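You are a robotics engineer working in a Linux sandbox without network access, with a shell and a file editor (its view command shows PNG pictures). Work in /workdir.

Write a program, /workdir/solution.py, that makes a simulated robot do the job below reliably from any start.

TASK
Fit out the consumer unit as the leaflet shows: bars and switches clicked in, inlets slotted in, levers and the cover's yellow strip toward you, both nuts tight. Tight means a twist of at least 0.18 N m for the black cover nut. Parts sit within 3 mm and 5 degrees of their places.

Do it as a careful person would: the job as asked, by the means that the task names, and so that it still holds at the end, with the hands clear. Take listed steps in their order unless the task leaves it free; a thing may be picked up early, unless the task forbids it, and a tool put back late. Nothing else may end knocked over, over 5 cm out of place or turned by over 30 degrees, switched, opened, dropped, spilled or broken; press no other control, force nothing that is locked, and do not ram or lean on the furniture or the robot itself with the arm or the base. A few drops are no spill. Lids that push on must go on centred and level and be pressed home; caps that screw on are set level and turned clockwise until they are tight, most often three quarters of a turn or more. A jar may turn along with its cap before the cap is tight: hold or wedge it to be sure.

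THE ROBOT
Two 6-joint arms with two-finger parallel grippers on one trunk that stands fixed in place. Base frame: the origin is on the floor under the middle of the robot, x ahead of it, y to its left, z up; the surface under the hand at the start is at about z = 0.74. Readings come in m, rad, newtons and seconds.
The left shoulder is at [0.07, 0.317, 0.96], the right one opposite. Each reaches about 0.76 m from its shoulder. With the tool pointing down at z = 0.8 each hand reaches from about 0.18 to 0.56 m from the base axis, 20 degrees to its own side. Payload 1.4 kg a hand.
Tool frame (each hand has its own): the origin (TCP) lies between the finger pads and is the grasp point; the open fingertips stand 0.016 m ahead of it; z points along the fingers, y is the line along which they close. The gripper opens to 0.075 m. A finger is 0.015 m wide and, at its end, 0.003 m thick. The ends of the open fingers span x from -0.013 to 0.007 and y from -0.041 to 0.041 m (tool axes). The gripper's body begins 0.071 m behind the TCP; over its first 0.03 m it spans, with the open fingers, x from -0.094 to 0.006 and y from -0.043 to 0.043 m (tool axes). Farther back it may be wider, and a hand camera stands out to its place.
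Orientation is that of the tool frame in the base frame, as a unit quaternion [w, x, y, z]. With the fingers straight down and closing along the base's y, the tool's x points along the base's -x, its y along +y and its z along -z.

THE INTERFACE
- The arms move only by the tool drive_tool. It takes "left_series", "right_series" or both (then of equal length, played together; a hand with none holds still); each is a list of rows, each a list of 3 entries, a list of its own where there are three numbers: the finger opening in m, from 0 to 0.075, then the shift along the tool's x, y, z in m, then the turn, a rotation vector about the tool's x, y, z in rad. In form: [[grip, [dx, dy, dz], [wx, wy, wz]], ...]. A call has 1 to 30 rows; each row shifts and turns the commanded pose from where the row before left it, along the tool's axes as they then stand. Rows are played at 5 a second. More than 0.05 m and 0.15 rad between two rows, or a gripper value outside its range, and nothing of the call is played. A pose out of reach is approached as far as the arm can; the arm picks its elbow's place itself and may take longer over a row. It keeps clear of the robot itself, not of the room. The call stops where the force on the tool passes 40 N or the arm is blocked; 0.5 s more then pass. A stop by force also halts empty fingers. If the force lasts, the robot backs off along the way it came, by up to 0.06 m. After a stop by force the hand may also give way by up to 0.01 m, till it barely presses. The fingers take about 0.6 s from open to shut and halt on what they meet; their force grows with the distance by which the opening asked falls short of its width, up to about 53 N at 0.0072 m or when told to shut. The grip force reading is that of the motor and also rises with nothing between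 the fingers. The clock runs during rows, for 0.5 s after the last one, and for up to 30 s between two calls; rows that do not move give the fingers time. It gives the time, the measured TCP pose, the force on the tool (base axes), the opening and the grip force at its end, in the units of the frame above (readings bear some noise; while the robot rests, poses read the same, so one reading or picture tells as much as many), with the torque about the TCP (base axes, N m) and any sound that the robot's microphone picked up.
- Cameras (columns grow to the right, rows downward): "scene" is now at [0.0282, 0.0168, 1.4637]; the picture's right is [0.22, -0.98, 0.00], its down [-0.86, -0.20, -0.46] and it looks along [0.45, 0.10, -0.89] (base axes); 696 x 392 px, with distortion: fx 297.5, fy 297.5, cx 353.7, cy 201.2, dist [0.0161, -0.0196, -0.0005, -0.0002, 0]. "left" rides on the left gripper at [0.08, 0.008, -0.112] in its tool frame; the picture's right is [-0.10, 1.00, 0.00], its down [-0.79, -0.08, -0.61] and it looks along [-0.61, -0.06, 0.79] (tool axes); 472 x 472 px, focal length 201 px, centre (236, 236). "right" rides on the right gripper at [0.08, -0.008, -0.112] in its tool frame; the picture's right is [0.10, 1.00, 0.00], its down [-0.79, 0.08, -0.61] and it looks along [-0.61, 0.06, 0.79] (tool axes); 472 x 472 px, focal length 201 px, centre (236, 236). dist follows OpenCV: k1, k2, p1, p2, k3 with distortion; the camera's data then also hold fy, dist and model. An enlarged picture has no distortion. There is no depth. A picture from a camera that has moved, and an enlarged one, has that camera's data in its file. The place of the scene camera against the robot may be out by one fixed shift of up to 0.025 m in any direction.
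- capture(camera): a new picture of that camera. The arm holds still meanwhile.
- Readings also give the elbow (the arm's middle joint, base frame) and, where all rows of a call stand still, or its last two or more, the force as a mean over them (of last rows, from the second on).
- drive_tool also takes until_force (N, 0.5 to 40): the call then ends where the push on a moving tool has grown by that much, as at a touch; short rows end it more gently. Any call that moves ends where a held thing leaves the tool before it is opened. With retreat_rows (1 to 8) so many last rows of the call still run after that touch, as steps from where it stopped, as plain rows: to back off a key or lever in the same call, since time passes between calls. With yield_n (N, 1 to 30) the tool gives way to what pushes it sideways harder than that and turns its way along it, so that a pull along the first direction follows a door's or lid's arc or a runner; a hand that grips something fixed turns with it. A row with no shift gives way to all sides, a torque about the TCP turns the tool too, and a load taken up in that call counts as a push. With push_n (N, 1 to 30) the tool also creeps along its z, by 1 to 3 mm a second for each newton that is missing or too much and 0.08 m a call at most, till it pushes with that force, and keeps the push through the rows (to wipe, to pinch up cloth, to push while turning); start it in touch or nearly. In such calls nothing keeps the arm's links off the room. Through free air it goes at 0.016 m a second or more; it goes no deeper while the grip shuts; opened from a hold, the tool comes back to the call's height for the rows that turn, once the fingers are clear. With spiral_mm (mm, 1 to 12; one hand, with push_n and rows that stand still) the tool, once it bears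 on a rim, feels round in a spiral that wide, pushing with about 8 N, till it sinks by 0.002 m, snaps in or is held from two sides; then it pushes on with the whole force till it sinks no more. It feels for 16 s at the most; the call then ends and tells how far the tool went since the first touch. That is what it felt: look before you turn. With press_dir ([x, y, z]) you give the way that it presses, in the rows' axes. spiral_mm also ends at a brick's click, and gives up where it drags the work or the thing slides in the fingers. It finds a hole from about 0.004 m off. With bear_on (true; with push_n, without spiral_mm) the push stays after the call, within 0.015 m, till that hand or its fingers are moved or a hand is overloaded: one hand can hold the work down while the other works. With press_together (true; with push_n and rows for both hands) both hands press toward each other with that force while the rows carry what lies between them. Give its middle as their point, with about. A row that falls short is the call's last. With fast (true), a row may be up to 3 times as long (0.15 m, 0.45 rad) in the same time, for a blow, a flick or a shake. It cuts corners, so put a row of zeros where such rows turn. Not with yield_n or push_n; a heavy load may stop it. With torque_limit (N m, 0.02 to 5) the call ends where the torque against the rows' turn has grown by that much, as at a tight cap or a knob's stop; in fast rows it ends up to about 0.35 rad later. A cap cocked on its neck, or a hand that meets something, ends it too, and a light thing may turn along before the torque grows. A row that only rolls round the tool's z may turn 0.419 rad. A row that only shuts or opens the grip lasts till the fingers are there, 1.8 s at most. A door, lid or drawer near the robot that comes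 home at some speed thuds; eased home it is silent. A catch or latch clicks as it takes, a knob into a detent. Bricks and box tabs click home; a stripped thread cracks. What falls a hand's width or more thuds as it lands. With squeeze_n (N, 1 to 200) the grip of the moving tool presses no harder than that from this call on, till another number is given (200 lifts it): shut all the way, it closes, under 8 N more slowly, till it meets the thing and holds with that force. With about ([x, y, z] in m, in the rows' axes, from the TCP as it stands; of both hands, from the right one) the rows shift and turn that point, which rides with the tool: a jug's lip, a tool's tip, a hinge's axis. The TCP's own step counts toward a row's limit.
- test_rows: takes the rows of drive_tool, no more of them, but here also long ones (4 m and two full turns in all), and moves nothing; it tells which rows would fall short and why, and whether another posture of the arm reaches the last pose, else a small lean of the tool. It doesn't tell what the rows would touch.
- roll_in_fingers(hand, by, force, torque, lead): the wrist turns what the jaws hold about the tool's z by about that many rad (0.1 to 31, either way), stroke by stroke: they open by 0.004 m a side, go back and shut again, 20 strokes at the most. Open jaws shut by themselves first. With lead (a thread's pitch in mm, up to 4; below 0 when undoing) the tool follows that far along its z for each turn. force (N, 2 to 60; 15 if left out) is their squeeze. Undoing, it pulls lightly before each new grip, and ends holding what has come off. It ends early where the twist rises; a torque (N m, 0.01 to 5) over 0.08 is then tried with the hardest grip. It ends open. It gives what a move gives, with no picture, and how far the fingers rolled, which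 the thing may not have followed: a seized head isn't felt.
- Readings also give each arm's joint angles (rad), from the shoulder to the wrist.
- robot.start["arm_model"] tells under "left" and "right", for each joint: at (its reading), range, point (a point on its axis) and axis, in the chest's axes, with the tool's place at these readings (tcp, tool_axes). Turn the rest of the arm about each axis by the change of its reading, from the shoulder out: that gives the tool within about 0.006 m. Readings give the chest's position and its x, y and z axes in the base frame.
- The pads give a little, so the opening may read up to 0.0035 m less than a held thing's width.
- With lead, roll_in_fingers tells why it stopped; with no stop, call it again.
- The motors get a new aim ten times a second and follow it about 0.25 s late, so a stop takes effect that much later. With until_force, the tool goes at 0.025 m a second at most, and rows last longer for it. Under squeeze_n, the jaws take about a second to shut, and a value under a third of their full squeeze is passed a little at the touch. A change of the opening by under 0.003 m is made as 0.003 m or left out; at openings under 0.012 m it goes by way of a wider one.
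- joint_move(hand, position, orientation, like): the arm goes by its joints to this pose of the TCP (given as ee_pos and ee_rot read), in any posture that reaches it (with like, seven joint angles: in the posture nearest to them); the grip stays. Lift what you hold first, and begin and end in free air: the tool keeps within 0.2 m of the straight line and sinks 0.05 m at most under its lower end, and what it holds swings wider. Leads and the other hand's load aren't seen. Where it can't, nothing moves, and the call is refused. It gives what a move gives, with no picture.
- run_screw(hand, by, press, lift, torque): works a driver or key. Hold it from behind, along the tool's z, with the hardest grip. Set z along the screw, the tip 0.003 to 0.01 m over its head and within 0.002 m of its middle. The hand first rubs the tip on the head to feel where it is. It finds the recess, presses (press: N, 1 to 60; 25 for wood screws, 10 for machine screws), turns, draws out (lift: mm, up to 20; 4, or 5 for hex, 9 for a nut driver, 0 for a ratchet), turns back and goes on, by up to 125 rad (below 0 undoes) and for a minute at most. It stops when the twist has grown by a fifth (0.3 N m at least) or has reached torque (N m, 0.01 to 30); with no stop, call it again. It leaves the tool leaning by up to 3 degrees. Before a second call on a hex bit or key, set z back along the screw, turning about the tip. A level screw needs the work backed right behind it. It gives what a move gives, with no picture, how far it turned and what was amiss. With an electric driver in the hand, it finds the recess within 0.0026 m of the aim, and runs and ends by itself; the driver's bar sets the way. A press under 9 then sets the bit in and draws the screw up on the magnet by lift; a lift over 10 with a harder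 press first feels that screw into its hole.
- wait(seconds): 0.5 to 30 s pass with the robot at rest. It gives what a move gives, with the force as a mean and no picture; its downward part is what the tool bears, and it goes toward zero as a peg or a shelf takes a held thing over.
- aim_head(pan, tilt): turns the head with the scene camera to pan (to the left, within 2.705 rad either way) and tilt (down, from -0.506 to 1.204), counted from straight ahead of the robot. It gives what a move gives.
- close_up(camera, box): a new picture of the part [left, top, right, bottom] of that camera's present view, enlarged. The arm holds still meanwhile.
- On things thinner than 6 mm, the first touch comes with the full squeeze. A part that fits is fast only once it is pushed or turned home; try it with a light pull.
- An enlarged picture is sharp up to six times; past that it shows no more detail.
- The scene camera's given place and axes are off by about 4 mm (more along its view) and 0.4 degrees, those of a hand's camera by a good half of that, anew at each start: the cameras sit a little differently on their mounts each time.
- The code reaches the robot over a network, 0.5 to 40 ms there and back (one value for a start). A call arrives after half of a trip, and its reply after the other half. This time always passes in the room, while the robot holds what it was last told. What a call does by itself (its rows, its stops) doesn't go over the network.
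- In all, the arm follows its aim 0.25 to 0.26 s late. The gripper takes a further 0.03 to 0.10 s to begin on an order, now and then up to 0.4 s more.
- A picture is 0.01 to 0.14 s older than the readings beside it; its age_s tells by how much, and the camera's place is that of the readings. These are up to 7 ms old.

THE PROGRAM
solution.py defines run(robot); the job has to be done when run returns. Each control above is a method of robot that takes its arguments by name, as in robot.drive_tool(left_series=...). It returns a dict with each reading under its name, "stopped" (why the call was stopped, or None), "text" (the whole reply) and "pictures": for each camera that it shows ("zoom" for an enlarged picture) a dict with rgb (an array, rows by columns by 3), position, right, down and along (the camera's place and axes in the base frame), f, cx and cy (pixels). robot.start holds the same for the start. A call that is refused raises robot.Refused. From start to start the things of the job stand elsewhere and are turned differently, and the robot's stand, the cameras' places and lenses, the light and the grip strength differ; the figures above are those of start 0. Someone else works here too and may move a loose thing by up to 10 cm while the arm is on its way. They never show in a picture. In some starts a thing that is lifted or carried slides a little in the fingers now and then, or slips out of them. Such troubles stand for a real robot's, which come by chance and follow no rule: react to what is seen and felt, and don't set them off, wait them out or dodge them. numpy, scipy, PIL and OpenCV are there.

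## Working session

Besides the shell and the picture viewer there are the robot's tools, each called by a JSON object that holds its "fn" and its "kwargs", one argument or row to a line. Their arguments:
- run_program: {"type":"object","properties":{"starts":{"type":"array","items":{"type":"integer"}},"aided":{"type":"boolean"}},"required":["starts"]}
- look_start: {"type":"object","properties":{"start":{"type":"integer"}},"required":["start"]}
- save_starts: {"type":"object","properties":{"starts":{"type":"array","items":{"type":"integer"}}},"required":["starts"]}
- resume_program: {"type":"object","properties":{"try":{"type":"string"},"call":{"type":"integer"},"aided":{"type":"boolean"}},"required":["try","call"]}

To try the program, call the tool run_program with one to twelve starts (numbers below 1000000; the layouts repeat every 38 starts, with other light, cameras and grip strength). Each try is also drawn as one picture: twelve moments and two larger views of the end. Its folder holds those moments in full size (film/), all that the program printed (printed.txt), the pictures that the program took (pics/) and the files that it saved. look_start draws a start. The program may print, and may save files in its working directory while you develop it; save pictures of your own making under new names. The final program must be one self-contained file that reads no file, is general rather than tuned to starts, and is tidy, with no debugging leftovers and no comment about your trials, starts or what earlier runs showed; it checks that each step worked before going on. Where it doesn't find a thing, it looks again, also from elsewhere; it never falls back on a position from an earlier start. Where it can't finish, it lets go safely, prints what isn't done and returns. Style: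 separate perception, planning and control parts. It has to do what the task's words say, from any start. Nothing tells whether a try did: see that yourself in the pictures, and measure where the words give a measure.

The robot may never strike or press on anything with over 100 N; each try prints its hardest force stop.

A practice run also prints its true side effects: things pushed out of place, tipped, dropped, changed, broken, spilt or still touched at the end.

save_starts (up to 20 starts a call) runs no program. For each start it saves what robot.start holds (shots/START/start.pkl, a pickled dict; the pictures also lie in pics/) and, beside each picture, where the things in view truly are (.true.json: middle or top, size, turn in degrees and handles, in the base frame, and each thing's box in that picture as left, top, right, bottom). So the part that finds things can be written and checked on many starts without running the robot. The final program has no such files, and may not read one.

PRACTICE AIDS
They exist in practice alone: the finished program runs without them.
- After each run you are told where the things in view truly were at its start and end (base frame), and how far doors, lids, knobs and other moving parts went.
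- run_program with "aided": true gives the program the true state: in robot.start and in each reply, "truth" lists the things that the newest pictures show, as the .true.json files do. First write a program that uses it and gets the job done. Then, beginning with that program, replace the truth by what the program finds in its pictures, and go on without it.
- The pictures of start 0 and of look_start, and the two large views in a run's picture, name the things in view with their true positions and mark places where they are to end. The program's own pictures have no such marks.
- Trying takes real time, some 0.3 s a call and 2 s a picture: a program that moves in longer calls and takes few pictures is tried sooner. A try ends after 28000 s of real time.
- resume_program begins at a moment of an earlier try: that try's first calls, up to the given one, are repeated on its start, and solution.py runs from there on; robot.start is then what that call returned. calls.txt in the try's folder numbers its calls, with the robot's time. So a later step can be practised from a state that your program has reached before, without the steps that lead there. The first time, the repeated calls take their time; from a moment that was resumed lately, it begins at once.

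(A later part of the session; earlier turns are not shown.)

```bash
cd /workdir/dev; cp -r src src_s16; ls; wc -l src/*; cat build.sh; cat final.py; cat ed.py
```

```text
_e.py
_v.py
an10.py
an11.py
an12.py
an13.py
an14.py
an15.py
an16.py
an17.py
an18.py
an19.py
an20.py
an21.py
an22.py
an23.py
an24.py
an25.py
an26.py
an27.py
an28.py
an29.py
an30.py
an31.py
an32.py
an33.py
an34.py
an35.py
an36.py
an37.py
an38.py
an39.py
an4.py
an40.py
an41.py
an42.py
an43.py
an5.py
an6.py
an7.py
an8.py
an9.py
build.sh
cal1.py
cal2.py
cal3.py
cal4.py
cal5.py
devlib.py
ed.py
exp1.py
exp10.py
exp11.py
exp12.py
exp13.py
exp2.py
exp20.py
exp21.py
exp22.py
exp23.py
exp24.py
exp3.py
exp4.py
exp5.py
exp6.py
exp7.py
exp8.py
exp9.py
explib.py
f1.py
far.py
final.py
final_v1.py
final_v2.py
fitmodel.py
fm1.py
fm2.py
fm3.py
fm4.py
lg.sh
mkworlds.py
mont.py
mv.sh
nt.sh
off.py
open_unit.py
p1.py
p2.py
p3.py
p4.py
par.json
part.sh
pmodels.py
res.sh
sc1.py
sc2.py
sm.py
src
src_s10
src_s11
src_s12
src_s13
src_s14
src_s15
src_s16
src_s6
src_s7
src_s8
src_s9
t1.py
t10.py
t11.py
t12.py
t2.py
t3.py
t4.py
t5.py
t6.py
t7.py
t8.py
t9.py
truth.py
util.py
v1.py
v2.py
why.py
why2.py
   192 src/a_geom.py
   113 src/b_shapes.py
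   126 src/c_models.py
   284 src/d_vision.py
   365 src/e_detect.py
   136 src/f_track.py
   115 src/g_world.py
   522 src/h_plan.py
   293 src/i_arm.py
   618 src/j_job.py
  2764 total
#!/bin/bash
# usage: build.sh [exp file]   (dev build with logging)
cd /workdir; cat dev/src/*.py dev/devlib.py ${1:+dev/$1} > solution.py; python3 -m py_compile solution.py; rm -rf __pycache__
# builds the tidy solution.py: drops the dev-only lines
import glob,re,ast,sys
s=''.join(open(f).read() for f in sorted(glob.glob('/workdir/dev/src/*.py')))
s=''.join(l for l in s.splitlines(True) if not re.match(r'\s*(if [^:]*: )?(say|log|show|checkpoint)\(|\s*body\.q =',l))
out=sys.argv[1] if len(sys.argv)>1 else '/workdir/solution.py'
open(out,'w').write(s)
t=ast.parse(s)
import builtins,collections
names=collections.Counter(re.findall(r'[A-Za-z_]\w*',re.sub(r'""".*?"""|#[^\n]*','',s,flags=re.S)))
defs=[n.name for n in ast.walk(t) if isinstance(n,(ast.FunctionDef,ast.ClassDef))]+[n.id for n in ast.walk(t) if isinstance(n,ast.Name) and isinstance(n.ctx,ast.Store)]+[n.attr for n in ast.walk(t) if isinstance(n,ast.Attribute) and isinstance(n.ctx,ast.Store)]
print('used once:',sorted({d for d in defs if names[d]==1}))
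stored=set(defs)|{a.arg for a in ast.walk(t) if isinstance(a,ast.arg)}|{(a.asname or a.name) for a in ast.walk(t) if isinstance(a,ast.alias)}|{h.name for h in ast.walk(t) if isinstance(h,ast.ExceptHandler)}
print('undefined:',sorted({n.id for n in ast.walk(t) if isinstance(n,ast.Name)}-stored-set(dir(builtins))))
for f in ast.walk(t):
    if isinstance(f,ast.FunctionDef):
        st={n.id for n in ast.walk(f) if isinstance(n,ast.Name) and isinstance(n.ctx,ast.Store)}|{a.arg for a in f.args.args}
        un=st-{n.id for n in ast.walk(f) if isinstance(n,ast.Name) and isinstance(n.ctx,ast.Load)}-{'_','self'}
        if un: print('unused in',f.name,un)
loaded={n.attr for n in ast.walk(t) if isinstance(n,ast.Attribute) and isinstance(n.ctx,ast.Load)}
print('attrs never read:',sorted({n.attr for n in ast.walk(t) if isinstance(n,ast.Attribute) and isinstance(n.ctx,ast.Store)}-loaded))
print(len(s.splitlines()),'lines; over 130:',sum(len(l)>130 for l in s.splitlines()))
import glob
def F(k): return glob.glob('/workdir/dev/src/%s_*.py'%k)[0]
def sub(k,a,b,c=1):
    f=F(k); s=open(f).read(); assert a in s,(f,a); open(f,'w').write(s.replace(a,b,c))
def span(k,a,b,new):
    """replace from a up to (not including) b; b None = end of file"""
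    f=F(k); s=open(f).read(); i=s.index(a); j=len(s) if b is None else s.index(b,i+1); open(f,'w').write(s[:i]+new+s[j:])
```

```bash
cd /workdir/dev; grep -n "def \|^class " src/*.py | head -300
```

```text
src/a_geom.py:29:def unit(v):
src/a_geom.py:34:def rot(vector):
src/a_geom.py:38:def rotvec(matrix):
src/a_geom.py:42:def pose(position=(0, 0, 0), rotation=np.eye(3)):
src/a_geom.py:49:def inv(T):
src/a_geom.py:54:def apply(T, points):
src/a_geom.py:58:def apply_each(poses, points):
src/a_geom.py:62:def shifted(T, shift):
src/a_geom.py:67:def raised(T, height):
src/a_geom.py:71:def turned(T, vector, about=None):
src/a_geom.py:78:def between(A, B, fractions):
src/a_geom.py:85:def gap(A, B):
src/a_geom.py:91:def lever(offset):
src/a_geom.py:96:def wrap(angle):
src/a_geom.py:100:class Kinematics:
src/a_geom.py:114:    def __init__(self, hand, arm_model, chest):
src/a_geom.py:122:    def from_reading(self, reading):
src/a_geom.py:125:    def chain(self, q):
src/a_geom.py:141:    def forward(self, q):
src/a_geom.py:144:    def bend(self, q):
src/a_geom.py:148:    def jacobian(self, q):
src/a_geom.py:153:    def weight_torques(self, q):
src/a_geom.py:161:    def give(self, q, point):
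src/a_geom.py:166:    def room(self, q, offsets):
src/a_geom.py:170:    def inverse(self, T, offsets):
src/b_shapes.py:12:class Solid:
src/b_shapes.py:15:    def __init__(self, rings, colour, smooth=False, sharp=True):
src/b_shapes.py:20:    def moved(self, shift=(0, 0, 0), turn=(0, 0, 0)):
src/b_shapes.py:23:    def faces_and_edges(self):
src/b_shapes.py:39:def rect(x, y, z):
src/b_shapes.py:45:def box(x, y, z, colour, sharp=True):
src/b_shapes.py:49:def cylinder(x, y, radius, z, colour, sharp=True, sides=14):
src/b_shapes.py:56:class Shape:
src/b_shapes.py:60:    def __init__(self, solids, spacing=1.5 * MM):
src/b_shapes.py:87:    def distance(self, points, far):
src/b_shapes.py:89:        def from_box(p, low, high):
src/b_shapes.py:99:class Body:
src/b_shapes.py:102:    def __init__(self, kind, T):
src/b_shapes.py:108:    def shape(self):
src/b_shapes.py:112:    def middle(self):
src/c_models.py:15:def switch_shape(modules, colour):
src/c_models.py:31:def bar_shape(colour):
src/c_models.py:39:def inlet_shape():
src/c_models.py:44:def nut_shape():
src/c_models.py:49:def cover_shape():
src/c_models.py:61:def pocket(x, y, half_x, half_y, cheek, top, wall, lead):
src/c_models.py:75:def unit_shape():
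src/c_models.py:92:def finger_shape(side):
src/c_models.py:115:def same_poses(kind, T):
src/c_models.py:121:def resting(kind, up, x=0.0, y=0.0, yaw=0.0):
src/d_vision.py:14:def classify(colours):
src/d_vision.py:21:def colour_table(rgb):
src/d_vision.py:32:class Picture:
src/d_vision.py:35:    def __init__(self, data, table, T=None):
src/d_vision.py:43:    def image(self):
src/d_vision.py:47:    def classes(self):
src/d_vision.py:50:    def classes_at(self, pixels):
src/d_vision.py:54:    def grid(self, points, count):
src/d_vision.py:61:    def pixels(self, local):
src/d_vision.py:64:    def project(self, points):
src/d_vision.py:67:    def rays(self, pixels):
src/d_vision.py:71:    def on_level(self, pixels, z):
src/d_vision.py:75:    def holds(self, pixels, border=0):
src/d_vision.py:79:def camera_pose(data):
src/d_vision.py:84:def sample(image, pixels):
src/d_vision.py:90:class Scenery:
src/d_vision.py:93:    def __init__(self, picture, bodies):
src/d_vision.py:114:    def cast(self, pixels):
src/d_vision.py:133:class Outline:
src/d_vision.py:137:    def __init__(self, picture, bodies, others=(), most=250):
src/d_vision.py:154:    def _facing(self, body, most):
src/d_vision.py:162:    def keep(self, mask):
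src/d_vision.py:167:    def update(self):
src/d_vision.py:176:    def leverage(self):
src/d_vision.py:183:    def search(self, reach):
src/d_vision.py:204:class Freedom:
src/d_vision.py:207:    def __init__(self, members, pivot, shift=0, turn=0, axes=np.eye(3), basis=None):
src/d_vision.py:213:    def move(self, amount):
src/d_vision.py:221:    def share(self, outline):
src/d_vision.py:227:def sliding(body, shift, turn):
src/d_vision.py:232:def tumbling(body):
src/d_vision.py:237:def gripped(body, tool, picture):
src/d_vision.py:244:class Fit:
src/d_vision.py:248:    def __init__(self, pictures, bodies, freedoms, others=(), reaches=(10, 5, 3), most=250):
src/d_vision.py:259:    def _step(self, reach):
src/d_vision.py:281:    def support(self, *bodies):
src/e_detect.py:14:def stitched(tiles):
src/e_detect.py:29:def coloured_like(picture, body, others, count=900):
src/e_detect.py:43:def interfere(a, b):
src/e_detect.py:52:def is_new(picture, body, others):
src/e_detect.py:60:def near(body, others, margin=0.02):
src/e_detect.py:65:def refit(pictures, body, others, starts, freedom, turn_price=0):
src/e_detect.py:79:def refit_resting(picture, body, others):
src/e_detect.py:85:def refit_held(picture, body, others, tool):
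src/e_detect.py:94:def refit_tumbled(pictures, body, others):
src/e_detect.py:104:def both_ways(T):
src/e_detect.py:108:def lever_contrast(picture, body, others):
src/e_detect.py:119:def read_side(picture, body, others):
src/e_detect.py:130:def side_as_due(picture, body, others):
src/e_detect.py:137:def sort_wide_switches(bodies):
src/e_detect.py:144:class Finder:
src/e_detect.py:149:    def __init__(self, picture, low=(0.05, -0.9), high=(1.25, 0.9)):
src/e_detect.py:163:    def _direction(self, angle):
src/e_detect.py:166:    def _table_outline(self):
src/e_detect.py:171:    def overlook(self, outline):
src/e_detect.py:179:    def _marks(self, stride):
src/e_detect.py:189:    def _top_view(kind, up):
src/e_detect.py:212:    def guesses(self, kind, up, taken, count):
src/e_detect.py:227:        def cells(xy):
src/e_detect.py:249:    def find(self, kinds, known, thorough=False):
src/e_detect.py:272:    def _beside(body, distance):
src/e_detect.py:276:    def polished(self, guess, known):
src/e_detect.py:284:    def _worth(self, body, known, least):
src/e_detect.py:292:    def find_large(self, kind, known):
src/e_detect.py:304:def find_fallen(pictures, lost, known):
src/e_detect.py:309:    def worth(body, reaches):
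src/e_detect.py:335:def find_trunk(picture):
src/e_detect.py:339:    def edge(points, outward):
src/e_detect.py:349:def survey(picture, kinds):
src/e_detect.py:351:    def settle(bodies, spread, reaches):
src/f_track.py:8:class ArmModel:
src/f_track.py:24:    def __init__(self, kinematics):
src/f_track.py:28:    def _motion(self, *parts):
src/f_track.py:32:    def _stretch_shares(self, q):
src/f_track.py:35:    def _stretch(self, q):
src/f_track.py:40:    def _joint_errors(self, q, play):
src/f_track.py:46:    def tool(self, q, play=0.0):
src/f_track.py:50:    def rough_chain(self, q):
src/f_track.py:56:    def rough_joints(self, T):
src/f_track.py:61:    def reach(self, T):
src/f_track.py:71:    def joints(self, T, play=0.0):
src/f_track.py:77:    def moved(self, change):
src/f_track.py:84:    def _effect(self, q, play):
src/f_track.py:92:    def _widened(self, slip):
src/f_track.py:98:    def doubt(self, q, play=0.0, slip=0):
src/f_track.py:103:    def shift_doubts(self, postures):
src/f_track.py:106:    def learn(self, q, play, T, left, slip=0):
src/f_track.py:117:def align_roughly(picture, freedom, world, carried):
src/g_world.py:3:class World:
src/g_world.py:6:    def __init__(self, outline, bodies, trunk, kinds):
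src/g_world.py:13:    def of_kind(self, kind):
src/g_world.py:17:    def unit(self):
src/g_world.py:20:    def loose(self, kind=None):
src/g_world.py:23:    def over_unit(self, body):
src/g_world.py:26:    def others(self, body):
src/g_world.py:29:    def part_for(self, step):
src/g_world.py:34:    def missing(self, held=()):
src/g_world.py:38:    def lose(self, body):
src/g_world.py:42:    def add(self, found):
src/g_world.py:50:    def miss(self, body):
src/g_world.py:55:    def missed_in_vain(self, body):
src/g_world.py:59:    def notice_gaps(self, picture, occluders):
src/g_world.py:74:    def review(self, picture):
src/g_world.py:83:    def spots_in_view(self, picture, spots):
src/g_world.py:87:    def hiding_places(self, scene):
src/g_world.py:100:    def inside_table(self, points):
src/g_world.py:104:    def way_out(self, body):
src/g_world.py:110:    def has_room(self, body, T):
src/h_plan.py:12:def mirrored(*points):
src/h_plan.py:16:def pinches(kind):
src/h_plan.py:41:def pulls(kind):
src/h_plan.py:51:class Grasps:
src/h_plan.py:54:    def __init__(self, kind, places=pinches, step=5):
src/h_plan.py:70:    def fit_round(self, tools, opening):
src/h_plan.py:78:def gripper_spheres():
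src/h_plan.py:97:def gripper_points(T, opening):
src/h_plan.py:102:def hand_points(kinematics, T, opening):
src/h_plan.py:108:def arm_spheres(model, q, opening):
src/h_plan.py:117:def room_to_itself(kinematics, q, opening, load=np.zeros((0, 3))):
src/h_plan.py:128:def slack(centres, radii, bodies, far=0.03):
src/h_plan.py:143:def skewed(tools, angle):
src/h_plan.py:149:def opening_for(width, skew=0):
src/h_plan.py:158:class Planner:
src/h_plan.py:165:    def __init__(self, world, models):
src/h_plan.py:169:    def free_spots(self, body, waiting=(), count=6):
src/h_plan.py:193:    def _stations(self, body, waiting):
src/h_plan.py:201:    def _strain(self, hand, tools):
src/h_plan.py:209:    def _reach_costs(self, grasps, stages):
src/h_plan.py:228:    def _slack(self, hand, tools, opening, bodies):
src/h_plan.py:237:    def _grasp_slack(self, hand, stage, grasps, widths, bodies):
src/h_plan.py:245:    def _add_clutter(self, costs, grasps, stage, bodies, prices):
src/h_plan.py:254:    def _starts(body):
src/h_plan.py:261:    def _goals(kind, place):
src/h_plan.py:278:    def _slant_costs(kind, grasps):
src/h_plan.py:284:    def _stages(self, body, place, keep):
src/h_plan.py:292:    def _prices(self, bodies, keep):
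src/h_plan.py:296:    def _shun(self, costs, grasps, stages):
src/h_plan.py:304:    def next_move(self, body, place=None, keep=()):
src/h_plan.py:309:    def _pick_costs(self, body, grasps, others, keep=()):
src/h_plan.py:317:    def hemmed_in(self, part, place):
src/h_plan.py:322:        def cost(body, others):
src/h_plan.py:328:    def drag(self, body, keep):
src/h_plan.py:352:    def first_move(self, body, place=None, keep=(), grasp=None):
src/h_plan.py:387:    def poke(self, point):
src/h_plan.py:401:    def stroke(self, nut):
src/h_plan.py:415:    def _cheapest(self, costs, role, aim):
src/h_plan.py:433:class Router:
src/h_plan.py:440:    def __init__(self, world, model, opening, load):
src/h_plan.py:446:    def _spheres(self, q):
src/h_plan.py:451:    def _lifted(self, q, height):
src/h_plan.py:461:    def _lack(self, centres, radii, need):
src/h_plan.py:469:    def _judge(self, corners):
src/h_plan.py:481:    def _low_way(self, start, goal):
src/h_plan.py:492:    def way(self, start, goal):
src/h_plan.py:512:    def viewpoints(self, mount, points, bounds, count=240):
src/i_arm.py:8:class Trouble(Exception):
src/i_arm.py:12:class Lag:
src/i_arm.py:21:    def __init__(self, kinematics):
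src/i_arm.py:26:    def _terms(self, q, lead, centre):
src/i_arm.py:31:    def predict(self, q, lead, centre):
src/i_arm.py:34:    def learn(self, q, lead, centre, lag, sliding_joints):
src/i_arm.py:43:    def restart(self, which, value, spread):
src/i_arm.py:49:class Arm:
src/i_arm.py:54:    def __init__(self, robot, hand):
src/i_arm.py:66:    def note(self, reply):
src/i_arm.py:79:    def pose(self):
src/i_arm.py:83:    def held_pose(self):
src/i_arm.py:86:    def take(self, body):
src/i_arm.py:93:    def jump(self, q):
src/i_arm.py:102:    def lose_command(self):
src/i_arm.py:107:    def send(self, commands, **options):
src/i_arm.py:126:    def follow(self, way, speed=1.0, touching=False, **options):
src/i_arm.py:154:    def _with_run_up(self, rows):
src/i_arm.py:162:    def joints_for(self, T):
src/i_arm.py:168:    def move(self, *poses, speed=0.3, **options):
src/i_arm.py:176:    def twist(self, poses, torque):
src/i_arm.py:186:    def push(self, force, point=PAD):
src/i_arm.py:190:    def set_grip(self, opening, **options):
src/i_arm.py:196:    def fingers(self):
src/i_arm.py:200:    def picture(self, wide=False):
src/i_arm.py:210:    def find_own_fingers(self):
src/i_arm.py:218:    def look(self, world, target=None, wide=False):
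src/i_arm.py:255:    def choose_hold(self, holds):
src/i_arm.py:261:    def _follow_held(self, fit, others):
src/i_arm.py:275:class Head:
src/i_arm.py:278:    def __init__(self, robot, pan):
src/i_arm.py:285:    def picture(self, across=4, down=3):
src/j_job.py:10:def leaflet_steps():
src/j_job.py:25:class Job:
src/j_job.py:30:    def __init__(self, robot):
src/j_job.py:36:    def begin(self):
src/j_job.py:59:    def posture(arm, left_angles):
src/j_job.py:62:    def use(self, hand):
src/j_job.py:69:    def get_to_know(self, hand):
src/j_job.py:91:    def router(self, arm):
src/j_job.py:95:    def travel(self, q):
src/j_job.py:105:    def look(self, target=None):
src/j_job.py:108:    def missing(self):
src/j_job.py:111:    def find_in(self, finder, occluders=()):
src/j_job.py:116:    def view_of(self, spots, weights):
src/j_job.py:130:    def search_with_hands(self, scene, views=8):
src/j_job.py:150:    def take_stock(self):
src/j_job.py:158:    def shun(self, tool):
src/j_job.py:162:    def look_around(self, target=None):
src/j_job.py:174:    def carry(self, *poses, **options):
src/j_job.py:178:    def off(self, T):
src/j_job.py:182:    def identify(self, body, fit):
src/j_job.py:201:    def close_on(self, body, move):
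src/j_job.py:226:    def drag(self, body, move):
src/j_job.py:239:    def lift(self, body, move, due):
src/j_job.py:260:    def let_go(self, room=FINGER_GAP):
src/j_job.py:268:    def set_down(self, move):
src/j_job.py:286:    def hover(self, T, tolerance):
src/j_job.py:296:    def mount(self, step, move):
src/j_job.py:317:    def count_as_loose(self, body):
src/j_job.py:326:    def snaps(self):
src/j_job.py:329:    def close_latches(self, part):
src/j_job.py:333:        def lacking():
src/j_job.py:345:    def press_home(self, body):
src/j_job.py:360:    def proud(self, seat):
src/j_job.py:365:    def sits(self, body, seat):
src/j_job.py:379:    def insert(self, step, seat):
src/j_job.py:394:    def lower_into_mouth(self, step, T):
src/j_job.py:407:    def click_in(self, seat, snaps_before):
src/j_job.py:418:    def slide_in(self, step, seat):
src/j_job.py:429:    def rock_in(self, T):
src/j_job.py:431:        def way(side):
src/j_job.py:435:        def ease(poses):
src/j_job.py:443:    def press_until_snap(self, snaps_before, point):
src/j_job.py:457:    def tighten(self, nut):
src/j_job.py:481:    def nut_height(self, nut):
src/j_job.py:487:    def turn_once(self, nut, stroke):
src/j_job.py:502:    def choose(self, step):
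src/j_job.py:527:    def back_off(self):
src/j_job.py:538:    def empty_hands(self):
src/j_job.py:547:    def recover(self):
src/j_job.py:555:    def fetch(self, step):
src/j_job.py:569:    def advance(self, step):
src/j_job.py:581:    def do(self, step):
src/j_job.py:598:    def finish(self):
src/j_job.py:609:def run(robot):
```

```bash
cd /workdir/dev; cat src/e_detect.py
```

```text
# ======================================================================================
# Perception: finding things on the table
# ======================================================================================

USUAL_UPS = {"main switch": (EZ, EX, -EX), "leakage switch": (EZ, EX, -EX),
             "earth bar": (EZ, EY), "neutral bar": (EZ, EY), "leaflet": (rot(25 * DEG * EX) @ EZ,)}
FALLEN_UPS = {"main switch": (EY, -EY), "leakage switch": (EY, -EY), "breaker": (EX, -EX, EY, -EY),
              "earth bar": (EX,), "neutral bar": (EX,), "inlet": (EY,), "nut": (-EZ, unit((0, 1, 0.31)))}
CLEAR_CONTRAST = 0.3


def stitched(tiles):
    """One picture's data from enlarged parts of the same view."""
    f = np.mean([t["f"] for t in tiles])
    low = np.min([-np.array([t["cx"], t["cy"]]) / t["f"] for t in tiles], 0)
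    high = np.max([(np.array(t["rgb"].shape[1::-1]) - (t["cx"], t["cy"])) / t["f"] for t in tiles], 0)
    (width, height), (cx, cy) = ((high - low) * f).astype(int), -low * f
    rgb = np.zeros((height, width, 3), np.uint8)
    for t in tiles:
        k = f / t["f"]
        warp = np.array([[k, 0, cx - 0.5 - k * (t["cx"] + 1.5)], [0, k, cy - 0.5 - k * (t["cy"] + 1.5)]])
        padded = cv2.copyMakeBorder(t["rgb"], 2, 2, 2, 2, cv2.BORDER_REPLICATE)
        cv2.warpAffine(padded, warp, (width, height), rgb, cv2.INTER_LINEAR, cv2.BORDER_TRANSPARENT)
    return dict(tiles[0], rgb=rgb, f=f, cx=cx, cy=cy)


def coloured_like(picture, body, others, count=900):
    """How well a body's colours match the picture: the share, and a weighted area (cm2)."""
    pixels, step = picture.grid(apply(body.T, body.shape.corners), count)
    scenery = Scenery(picture, [body] + list(others))
    solid, depth, shade = scenery.cast(pixels)
    mine = (scenery.body[solid] == 0) & ~scenery.metal[solid]
    due, seen = classify(scenery.colour)[solid[mine]], picture.classes_at(pixels[mine])
    plain = np.isin(due, (LIGHT, DARK))
    shaded = (shade[:, 0] < 0.9 * scenery.colour[solid, 0])[mine]  # a colour may not show on such a face
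    match = np.where(due == seen, 1, np.where(plain, 0.4 * np.isin(seen, (LIGHT, DARK)), 0.7 * (shaded & (seen == DARK))))
    area = (100 * step * depth[mine] / picture.f) ** 2
    return match.sum() / (len(match) + 1), float((area * np.where(plain, 2 * match - 1, 4 * match - 1)).sum())


def interfere(a, b):
    """Whether two bodies would take up the same room."""
    for one, other in ((a, b), (b, a)):
        heights = other.shape.planes[..., :3] @ apply(inv(other.T) @ one.T, one.shape.core).T - other.shape.planes[..., 3:]
        if (heights < 0).all(1).any(0).mean() > 0.15:
            return True
    return False


def is_new(picture, body, others):
    """Whether a body takes up room of its own, and is not another one of its kind seen twice."""
    twins = [other for other in others if other.kind == body.kind]
    pixels = picture.project(apply(body.T, body.shape.core))
    doubled = twins and (Scenery(picture, twins).cast(pixels)[0] >= 0).mean() > 0.75
    return not doubled and not any(interfere(body, other) for other in others)


def near(body, others, margin=0.02):
    return [other for other in others if other is not body
            and np.linalg.norm(other.middle - body.middle) < other.shape.radius + body.shape.radius + margin]


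def refit(pictures, body, others, starts, freedom, turn_price=0):
    """Fits a body anew from several starting poses, leaves it at the best one and gives its support."""
    before, best, most = body.T, body.T, 0
    for body.T in starts:
        support = Fit(pictures, [body], [freedom()], others, (20, 10, 5, 3), 200).support()[0]
        support -= turn_price * max(gap(body.T, before)[1] - 3 * DEG, 0)
        if support > most + 0.02:
            best, most = body.T, support
        if most > 0.8:
            break
    body.T = best
    return most


def refit_resting(picture, body, others):
    steps = sorted(itertools.product((0, -1, 1, -2, 2), repeat=2), key=np.linalg.norm)
    starts = [shifted(body.T, (7 * MM * x, 7 * MM * y, 0)) for x, y in steps]
    return refit([picture], body, others, starts, lambda: sliding(body, 6 * MM, 10 * DEG))


def refit_held(picture, body, others, tool):
    """Fits a thing that may have slid between the pads or, less likely, swung there."""
    steps = sorted(itertools.product((0, -1, 1, -2), (0, -1, 1, -2, 2)), key=np.linalg.norm)
    pad, axes = apply(tool, PAD), tool[:3, :3]
    starts = [raised(turned(body.T, 12 * DEG * swing * axes[:, 1], pad), 6 * MM * rise) for rise, swing in steps]
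    shift, turn = np.array([3, 1, 3]) * MM, np.array([1.5, 6, 1.5]) * DEG
    return refit([picture], body, others, starts, lambda: Freedom([body], pad, shift, turn, axes), turn_price=0.8)


def refit_tumbled(pictures, body, others):
    """Fits a thing that may lean on others, from ever more distant starting poses."""
    random = np.random.default_rng(0)
    starts = [shifted(turned(body.T, random.normal(0, 0.25 * s, 3), body.middle), random.normal((0, 0, 0.008 * s), 0.008 * s))
              for s in np.linspace(0, 1, 40)]
    support = refit(pictures, body, others, starts, lambda: tumbling(body))
    body.T = max(same_poses(body.kind, body.T), key=lambda T: T[2, 1])
    return support


def both_ways(T):
    return [T, T @ pose(rotation=rot(np.pi * EZ))]


def lever_contrast(picture, body, others):
    """How much darker a switch's nose is where its lever should be than on the other side; 0 if that is not in view."""
    pixels, step = picture.grid(apply(body.T, body.shape.corners[NOSE]), 3000)
    solids = np.array([Scenery(picture, [Body(body.kind, T)] + others).cast(pixels)[0] for T in both_ways(body.T)])
    due, opposite = np.isin(solids, LEVER) & (solids[::-1] == NOSE)
    if min(due.sum(), opposite.sum()) * step ** 2 < 150:
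        return 0
    whiteness = np.log(sample(picture.image, pixels[None])[0].min(1) + 12)
    return np.median(whiteness[opposite]) - np.median(whiteness[due])


def read_side(picture, body, others):
    """Settles the side of a lever or of the cover's strip, and notes how red a lever is; the outline tells neither."""
    kinds = WIDE_SWITCHES if body.kind in WIDE_SWITCHES else [body.kind]
    contrast, margin = (0, 20) if body.kind == "cover" else (lever_contrast(picture, body, others), 0.03)
    poses = both_ways(body.T)
    match = np.array([[coloured_like(picture, Body(kind, T), others, 5000)[1] for T in poses] for kind in kinds])
    reverse = contrast < 0 if abs(contrast) > CLEAR_CONTRAST else match[:, 1].max() > match[:, 0].max() + margin
    body.T = poses[int(reverse)]
    body.redness += match[0].max() - match[-1].max()


def side_as_due(picture, body, others):
    """Whether a thing that is in plain view has its lever or strip on the due side and in the due colour."""
    T = body.T
    read_side(picture, body, others)
    return gap(body.T, T)[1] < 1 and body.redness * (1 if body.kind == "main switch" else -1) > -1


def sort_wide_switches(bodies):
    """Makes the reddest of the wide switches the main one."""
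    wide = sorted((body for body in bodies if body.kind in WIDE_SWITCHES), key=lambda body: -body.redness)
    for body, kind in zip(wide, sorted((body.kind for body in wide), key=WIDE_SWITCHES.index)):
        body.kind = kind


class Finder:
    """Searches a picture, laid flat on the table's plane, for the top views of things."""
    CELL = 1.25 * MM
    DIRECTIONS = 8

    def __init__(self, picture, low=(0.05, -0.9), high=(1.25, 0.9)):
        self.picture, self.low = picture, np.array(low)
        x, y = np.mgrid[low[0]:high[0]:self.CELL, low[1]:high[1]:self.CELL]
        pixels = picture.project(np.dstack([x, y, np.full_like(x, TABLE_Z)])).astype(np.float32)
        self.seen = picture.holds(pixels)
        self.classes = cv2.remap(picture.classes, pixels, None, cv2.INTER_NEAREST, borderValue=DARK)
        self.table = self._table_outline()
        self.on_table = cv2.fillConvexPoly(np.zeros_like(self.classes), self.table, 1)
        flat = cv2.GaussianBlur(np.log(sample(picture.image, pixels) + 12) @ CONTRAST.T.astype(np.float32), (0, 0), 0.6)
        dx, dy = (cv2.Sobel(flat, -1, *order, scale=0.25) for order in ((0, 1), (1, 0)))
        twice, strength = (dx + 1j * dy) ** 2 @ np.ones(3, np.complex64), (dx * dx + dy * dy).sum(2)
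        self.direction = self._direction(np.angle(twice) / 2)
        self.edge = (strength > 0.06 ** 2) & (cv2.dilate(self.classes, np.ones((3, 3))) != WOODEN)

    def _direction(self, angle):
        return np.round(angle / np.pi * self.DIRECTIONS).astype(int) % self.DIRECTIONS

    def _table_outline(self):
        wood = cv2.morphologyEx((self.classes == WOODEN).astype(np.uint8), cv2.MORPH_OPEN, np.ones((7, 7)))
        pieces = cv2.findContours(wood, cv2.RETR_EXTERNAL, cv2.CHAIN_APPROX_SIMPLE)[0]
        return cv2.convexHull(max(pieces, key=cv2.contourArea, default=np.zeros((1, 1, 2), np.int32)))

    def overlook(self, outline):
        """From now on searches on top of the known things as well, but leaves out their edges."""
        cells = (self.picture.on_level(outline.pixels, TABLE_Z)[:, :2] - self.low) / self.CELL
        known = np.histogram2d(*cells.T, [np.arange(size + 1) - 0.5 for size in self.edge.shape])[0]
        self.edge &= cv2.dilate(known, np.ones((3, 3))) == 0
        self.on_table[:] = 1

    @functools.lru_cache(maxsize=2)
    def _marks(self, stride):
        """For each cell, bits for its colour class and for the directions of the edges near it."""
        marks = np.left_shift(1 << self.DIRECTIONS, self.classes.astype(np.uint16))
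        disc = cv2.getStructuringElement(cv2.MORPH_ELLIPSE, (stride + 1 | 1,) * 2)
        for d in range(self.DIRECTIONS):
            marks |= cv2.dilate((self.edge & (self.direction == d)).astype(np.uint8), disc) << d
        return (marks * self.on_table).ravel()

    @staticmethod
    @functools.cache
    def _top_view(kind, up):
        """Points on a resting thing with their colour bits, and points on its edges with their normals' angles."""
        body = Body(kind, resting(kind, up))
        view = {"rgb": np.zeros((400, 400, 3)), "f": 3 * 180 / body.shape.radius, "cx": 200, "cy": 200}
        above = Picture(view, None, pose((0, 0, TABLE_Z + 3), np.diag([1, -1, -1])))
        pixels, _ = above.grid(apply(body.T, body.shape.corners), 400)
        scenery = Scenery(above, [body])
        solid, depth, _ = scenery.cast(pixels)
        hits = np.random.default_rng(0).permutation(np.flatnonzero((solid >= 0) & (depth > 2.9)))[:40]
        faces = apply(above.T, above.rays(pixels[hits]) * depth[hits, None])
        bits = 1 << Finder.DIRECTIONS + classify(scenery.colour[solid[hits]]).astype(int)
        bits |= scenery.metal[solid[hits]] << Finder.DIRECTIONS + WOODEN
        faces[::4] = faces[::4] * (0.9, 0.9, 0) + (0, 0, TABLE_Z + 5 * MM)
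        bits[::4] = 0xFE << Finder.DIRECTIONS
        outline = Outline(above, [body], most=600)
        outline.keep(outline.local[:, 2] > 2.9)
        beside = np.vstack([outline.pixels + side * 12 * outline.across for side in SIDES])
        bare = np.random.default_rng(0).permutation(np.flatnonzero(scenery.cast(beside)[0] < 0))[:24]
        around = apply(above.T, above.rays(beside[bare]) * np.tile(outline.local[:, 2], 2)[bare, None])
        faces, bits = np.vstack([faces, around]), np.r_[bits, [1 << Finder.DIRECTIONS + WOODEN] * len(bare)]
        edges, along = apply(body.T, outline.points[:60]), outline.directions[:60] @ body.T[:3, :3].T
        return faces, bits.astype(np.uint16), edges, np.arctan2(along[:, 1], along[:, 0]) + np.pi / 2

    def guesses(self, kind, up, taken, count):
        """The best matching places of a thing that rests with this axis up, away from those taken."""
        faces, bits, edges, normals = self._top_view(kind, tuple(up))
        radius, eye = SHAPES[kind].radius, self.picture.T[:3, 3]
        stride = 7 if radius > 0.1 else 3 if radius > 0.05 else 2
        marks = self._marks(stride)
        room = cv2.erode(self.on_table, np.ones((9, 9)))
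        room &= cv2.dilate((self.seen & (self.classes != WOODEN)).astype(np.uint8), np.ones((stride ** 2,) * 2))
        for body in taken:
            corners = apply(body.T, body.shape.corners)
            behind = self.picture.on_level(self.picture.project(corners), np.minimum(corners[..., 2:], TABLE_Z + 0.03))
            for hidden in (behind[..., 1::-1] - self.low[::-1]) / self.CELL:
                cv2.fillConvexPoly(room, cv2.convexHull(np.clip(hidden, -3000, 3000).astype(np.int32)), 0)
        places = self.low + np.argwhere(room[::stride, ::stride]) * stride * self.CELL

        def cells(xy):
            return (np.round(xy / self.CELL) @ (self.classes.shape[1], 1)).astype(np.int32)

        points = np.vstack([faces, edges])
        spread = ((eye[2] - TABLE_Z) / np.maximum(eye[2] - points[:, 2], 0.02))[:, None]
        starts = cells(spread[:, None] * (places - eye[:2]))
        found = [np.zeros((0, 4))]
        for yaw in np.arange(0, 2 * np.pi, 1.2 * stride * self.CELL / radius):
            offsets = cells(spread * (points @ rot(yaw * EZ).T)[:, :2] + eye[:2] - self.low)[:, None]
            due = np.r_[bits, 1 << self._direction(normals + yaw - 0.12) | 1 << self._direction(normals + yaw + 0.12)]
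            due = due.astype(np.uint16)[:, None]
            likely = np.flatnonzero((marks.take(starts[:10] + offsets[:10], mode="clip") & due[:10] > 0).sum(0) >= 5)
            hits = marks.take(starts[:, likely] + offsets, mode="clip") & due > 0
            score = (hits[:len(faces)].mean(0) + hits[len(faces):].mean(0)) / 2
            found.append(np.column_stack([score, places[likely], np.full(len(likely), yaw)])[score > 0.4])
        found, best = np.vstack(found), []
        while len(found) and len(best) < count:
            _, x, y, yaw = found[found[:, 0].argmax()]
            best.append(Body(kind, resting(kind, up, x, y, yaw)))
            found = found[np.hypot(found[:, 1] - x, found[:, 2] - y) > 0.4 * radius]
        return best

    def find(self, kinds, known, thorough=False):
        """Bodies of the listed kinds, as far as the picture shows them beside those known."""
        wanted, found, options = list(kinds), [], []
        for kind in dict.fromkeys(wanted):
            for up in USUAL_UPS.get(kind, (EZ,)) + FALLEN_UPS.get(kind, ()) * thorough:
                options += self.guesses(kind, up, known, wanted.count(kind) + 3)
        options += [other for body in options * thorough for other in self._beside(body, 5 * MM)]
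        worth = {body: self._worth(body, known, 0.41) for body in options}
        while worth and max(worth.values()) > 0:
            guess = max(worth, key=worth.get)
            del worth[guess]
            body = self.polished(guess, known + found) if guess.kind in wanted else None
            if body and is_new(self.picture, body, near(body, known + found)):
                wanted.remove(body.kind)
                found.append(body)
                for other in near(body, worth):
                    worth[other] = 0 if interfere(body, other) else self._worth(other, known + found, 0.41)
        for body in found:
            if body.kind in SIDED:
                read_side(self.picture, body, near(body, known + found))
        return found + self.find(wanted, known + found, thorough) if found and wanted else found

    @staticmethod
    def _beside(body, distance):
        level_axes = [axis for axis in body.T[:3, :3].T if abs(axis[2]) < 0.1]
        return [Body(body.kind, shifted(body.T, side * distance * axis)) for axis in level_axes for side in SIDES]

    def polished(self, guess, known):
        """The best fit near a guess; rows of holes and screws also fit one step further on, and boxes either way round."""
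        options = [guess] + self._beside(guess, 8 * MM)
        if guess.kind in ("unit", "cover"):
            options = [Body(guess.kind, T) for body in options for T in both_ways(body.T)]
        worth = [self._worth(body, known, 0.59) for body in options]
        return options[np.argmax(worth)] if max(worth) > 0 else None

    def _worth(self, body, known, least):
        others = near(body, known)
        fit = Fit([self.picture], [body], [sliding(body, 4 * MM, 8 * DEG)], others, reaches=(6, 3), most=150)
        share, area = coloured_like(self.picture, body, others, 400)
        support, count = fit.support()
        body.q = (round(support, 2), count, round(float(share), 2))
        return area * support ** 6 if (support - least) * count > 3 and share > 0.5 else 0

    def find_large(self, kind, known):
        """The one large thing of this kind, in a picture whose camera may be higher or lower than given."""
        options = []
        for guess in self.guesses(kind, USUAL_UPS.get(kind, (EZ,))[0], known, 3):
            for body in (guess, Body(kind, turned(guess.T, np.pi * EZ))):
                view = copy.copy(self.picture)
                freedoms = [sliding(body, 0.01, 3 * DEG), Freedom([view], body.middle, (0, 0, 0.015), 0, view.T[:3, :3])]
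                options.append((Fit([view], [body], freedoms, known, (14, 7, 3), 120).support()[0], body))
        support, body = max(options, key=lambda option: option[0], default=(0, None))
        return [body] if support > 0.3 else []


def find_fallen(pictures, lost, known):
    """A lost thing that lies near its last place in any pose, also on top of others; as a list of one or none."""
    kind, outlines = lost.kind, {picture: Outline(picture, known, most=2000) for picture in pictures}
    known_edges = [KDTree(outline.pixels) for outline in outlines.values()]

    def worth(body, reaches):
        """How many edge points a body explains that no known one does, weighted by its support; and that support."""
        others = near(body, known)
        fit = Fit(pictures, [body], [tumbling(body)], others, reaches, 150)
        fresh = np.concatenate([edges.query(own.pixels)[0] > 2.5 for edges, own in zip(known_edges, fit.outlines)])
        share = max(coloured_like(picture, body, others, 400)[0] for picture in pictures)
        support = fit.support()[0] * (share > 0.45 and is_new(pictures[0], body, others))
        body.q = (round(support, 2), round(float(share), 2), int(fit.agreement[fresh].sum()), len(fresh))
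        return fit.agreement[fresh].sum() * share * support ** 6 * (1 + 0.1 * body.T[2, :3] @ lost.T[2, :3]), support

    options, span = [], 0.09 + lost.shape.radius
    for picture, level in zip(pictures * 2, (0, 0.012, 0.035, 0.06)):
        view = copy.copy(picture)
        view.T = raised(picture.T, -level)
        finder = Finder(view, lost.middle[:2] - span, lost.middle[:2] + span)
        finder.overlook(outlines[picture])
        for up in (*USUAL_UPS.get(kind, (EZ,)), *FALLEN_UPS.get(kind, ()), *unit(RANDOM.normal(size=(100, 3)))):
            options += [Body(kind, raised(guess.T, level)) for guess in finder.guesses(kind, up, [], 1 if up.all() else 5)]
    options = sorted(options, key=lambda body: worth(body, (10, 5, 3)))[-12:]
    for body in options * 2:
        refit_tumbled(pictures, body, near(body, known))
    results = {body: worth(body, (3,)) for body in options}
    say("  fallen", sorted([(round(float(r[0]), 2), b.q) for b, r in results.items()])[::-1][:3])
    return sorted((body for body in options if results[body][0] > 14 and results[body][1] > 0.68), key=results.get)[-1:]


def find_trunk(picture):
    """The robot's own plate in the frame of a scene picture, by its front and side edges."""
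    high, steps = SHAPES["trunk"].corners[0].max(0), np.arange(-32, 33) * MM

    def edge(points, outward):
        colours = np.log(sample(picture.image, picture.project(points[:, None] + steps[:, None] * outward)) + 12)
        change = np.minimum(np.linalg.norm(colours[:, 2:] - colours[:, :-2], axis=2), 0.3).mean(0)
        return steps[1:][np.argmax(change > 0.75 * change.max())]

    x = edge(np.linspace(high * (1, -0.9, 1), high * (1, 0.9, 1), 200), EX)
    y = edge(high + np.outer(x - np.linspace(0.003, 0.02, 20), EX), EY)
    return Body("trunk", pose((x, y, 0)))


def survey(picture, kinds):
    """The table's outline, the things on it and the trunk; sets the camera's height and tilt right on the way."""
    def settle(bodies, spread, reaches):
        camera = Freedom([picture], picture.T[:3, 3], (0, 0, 0.015), (0.3 * DEG, 0.3 * DEG, 0))
        Fit([picture], bodies, [camera] + [sliding(body, spread, 2 * DEG) for body in bodies], (), reaches, 150)

    finder, bodies = Finder(picture), []
    for kind in ("leaflet", "unit", "cover"):
        bodies += finder.find_large(kind, bodies)
    if bodies:
        settle(bodies, 0.02, (16, 8, 4))
        finder = Finder(picture)
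        bodies = [finder.polished(body, []) or body for body in bodies]
        bodies += finder.find([kind for kind in kinds if kind != "cover"], bodies)
        sort_wide_switches(bodies)
        settle(bodies, 0.01, (3, 3))
    return finder.low + finder.table[:, 0, ::-1] * finder.CELL, bodies, find_trunk(picture)
```

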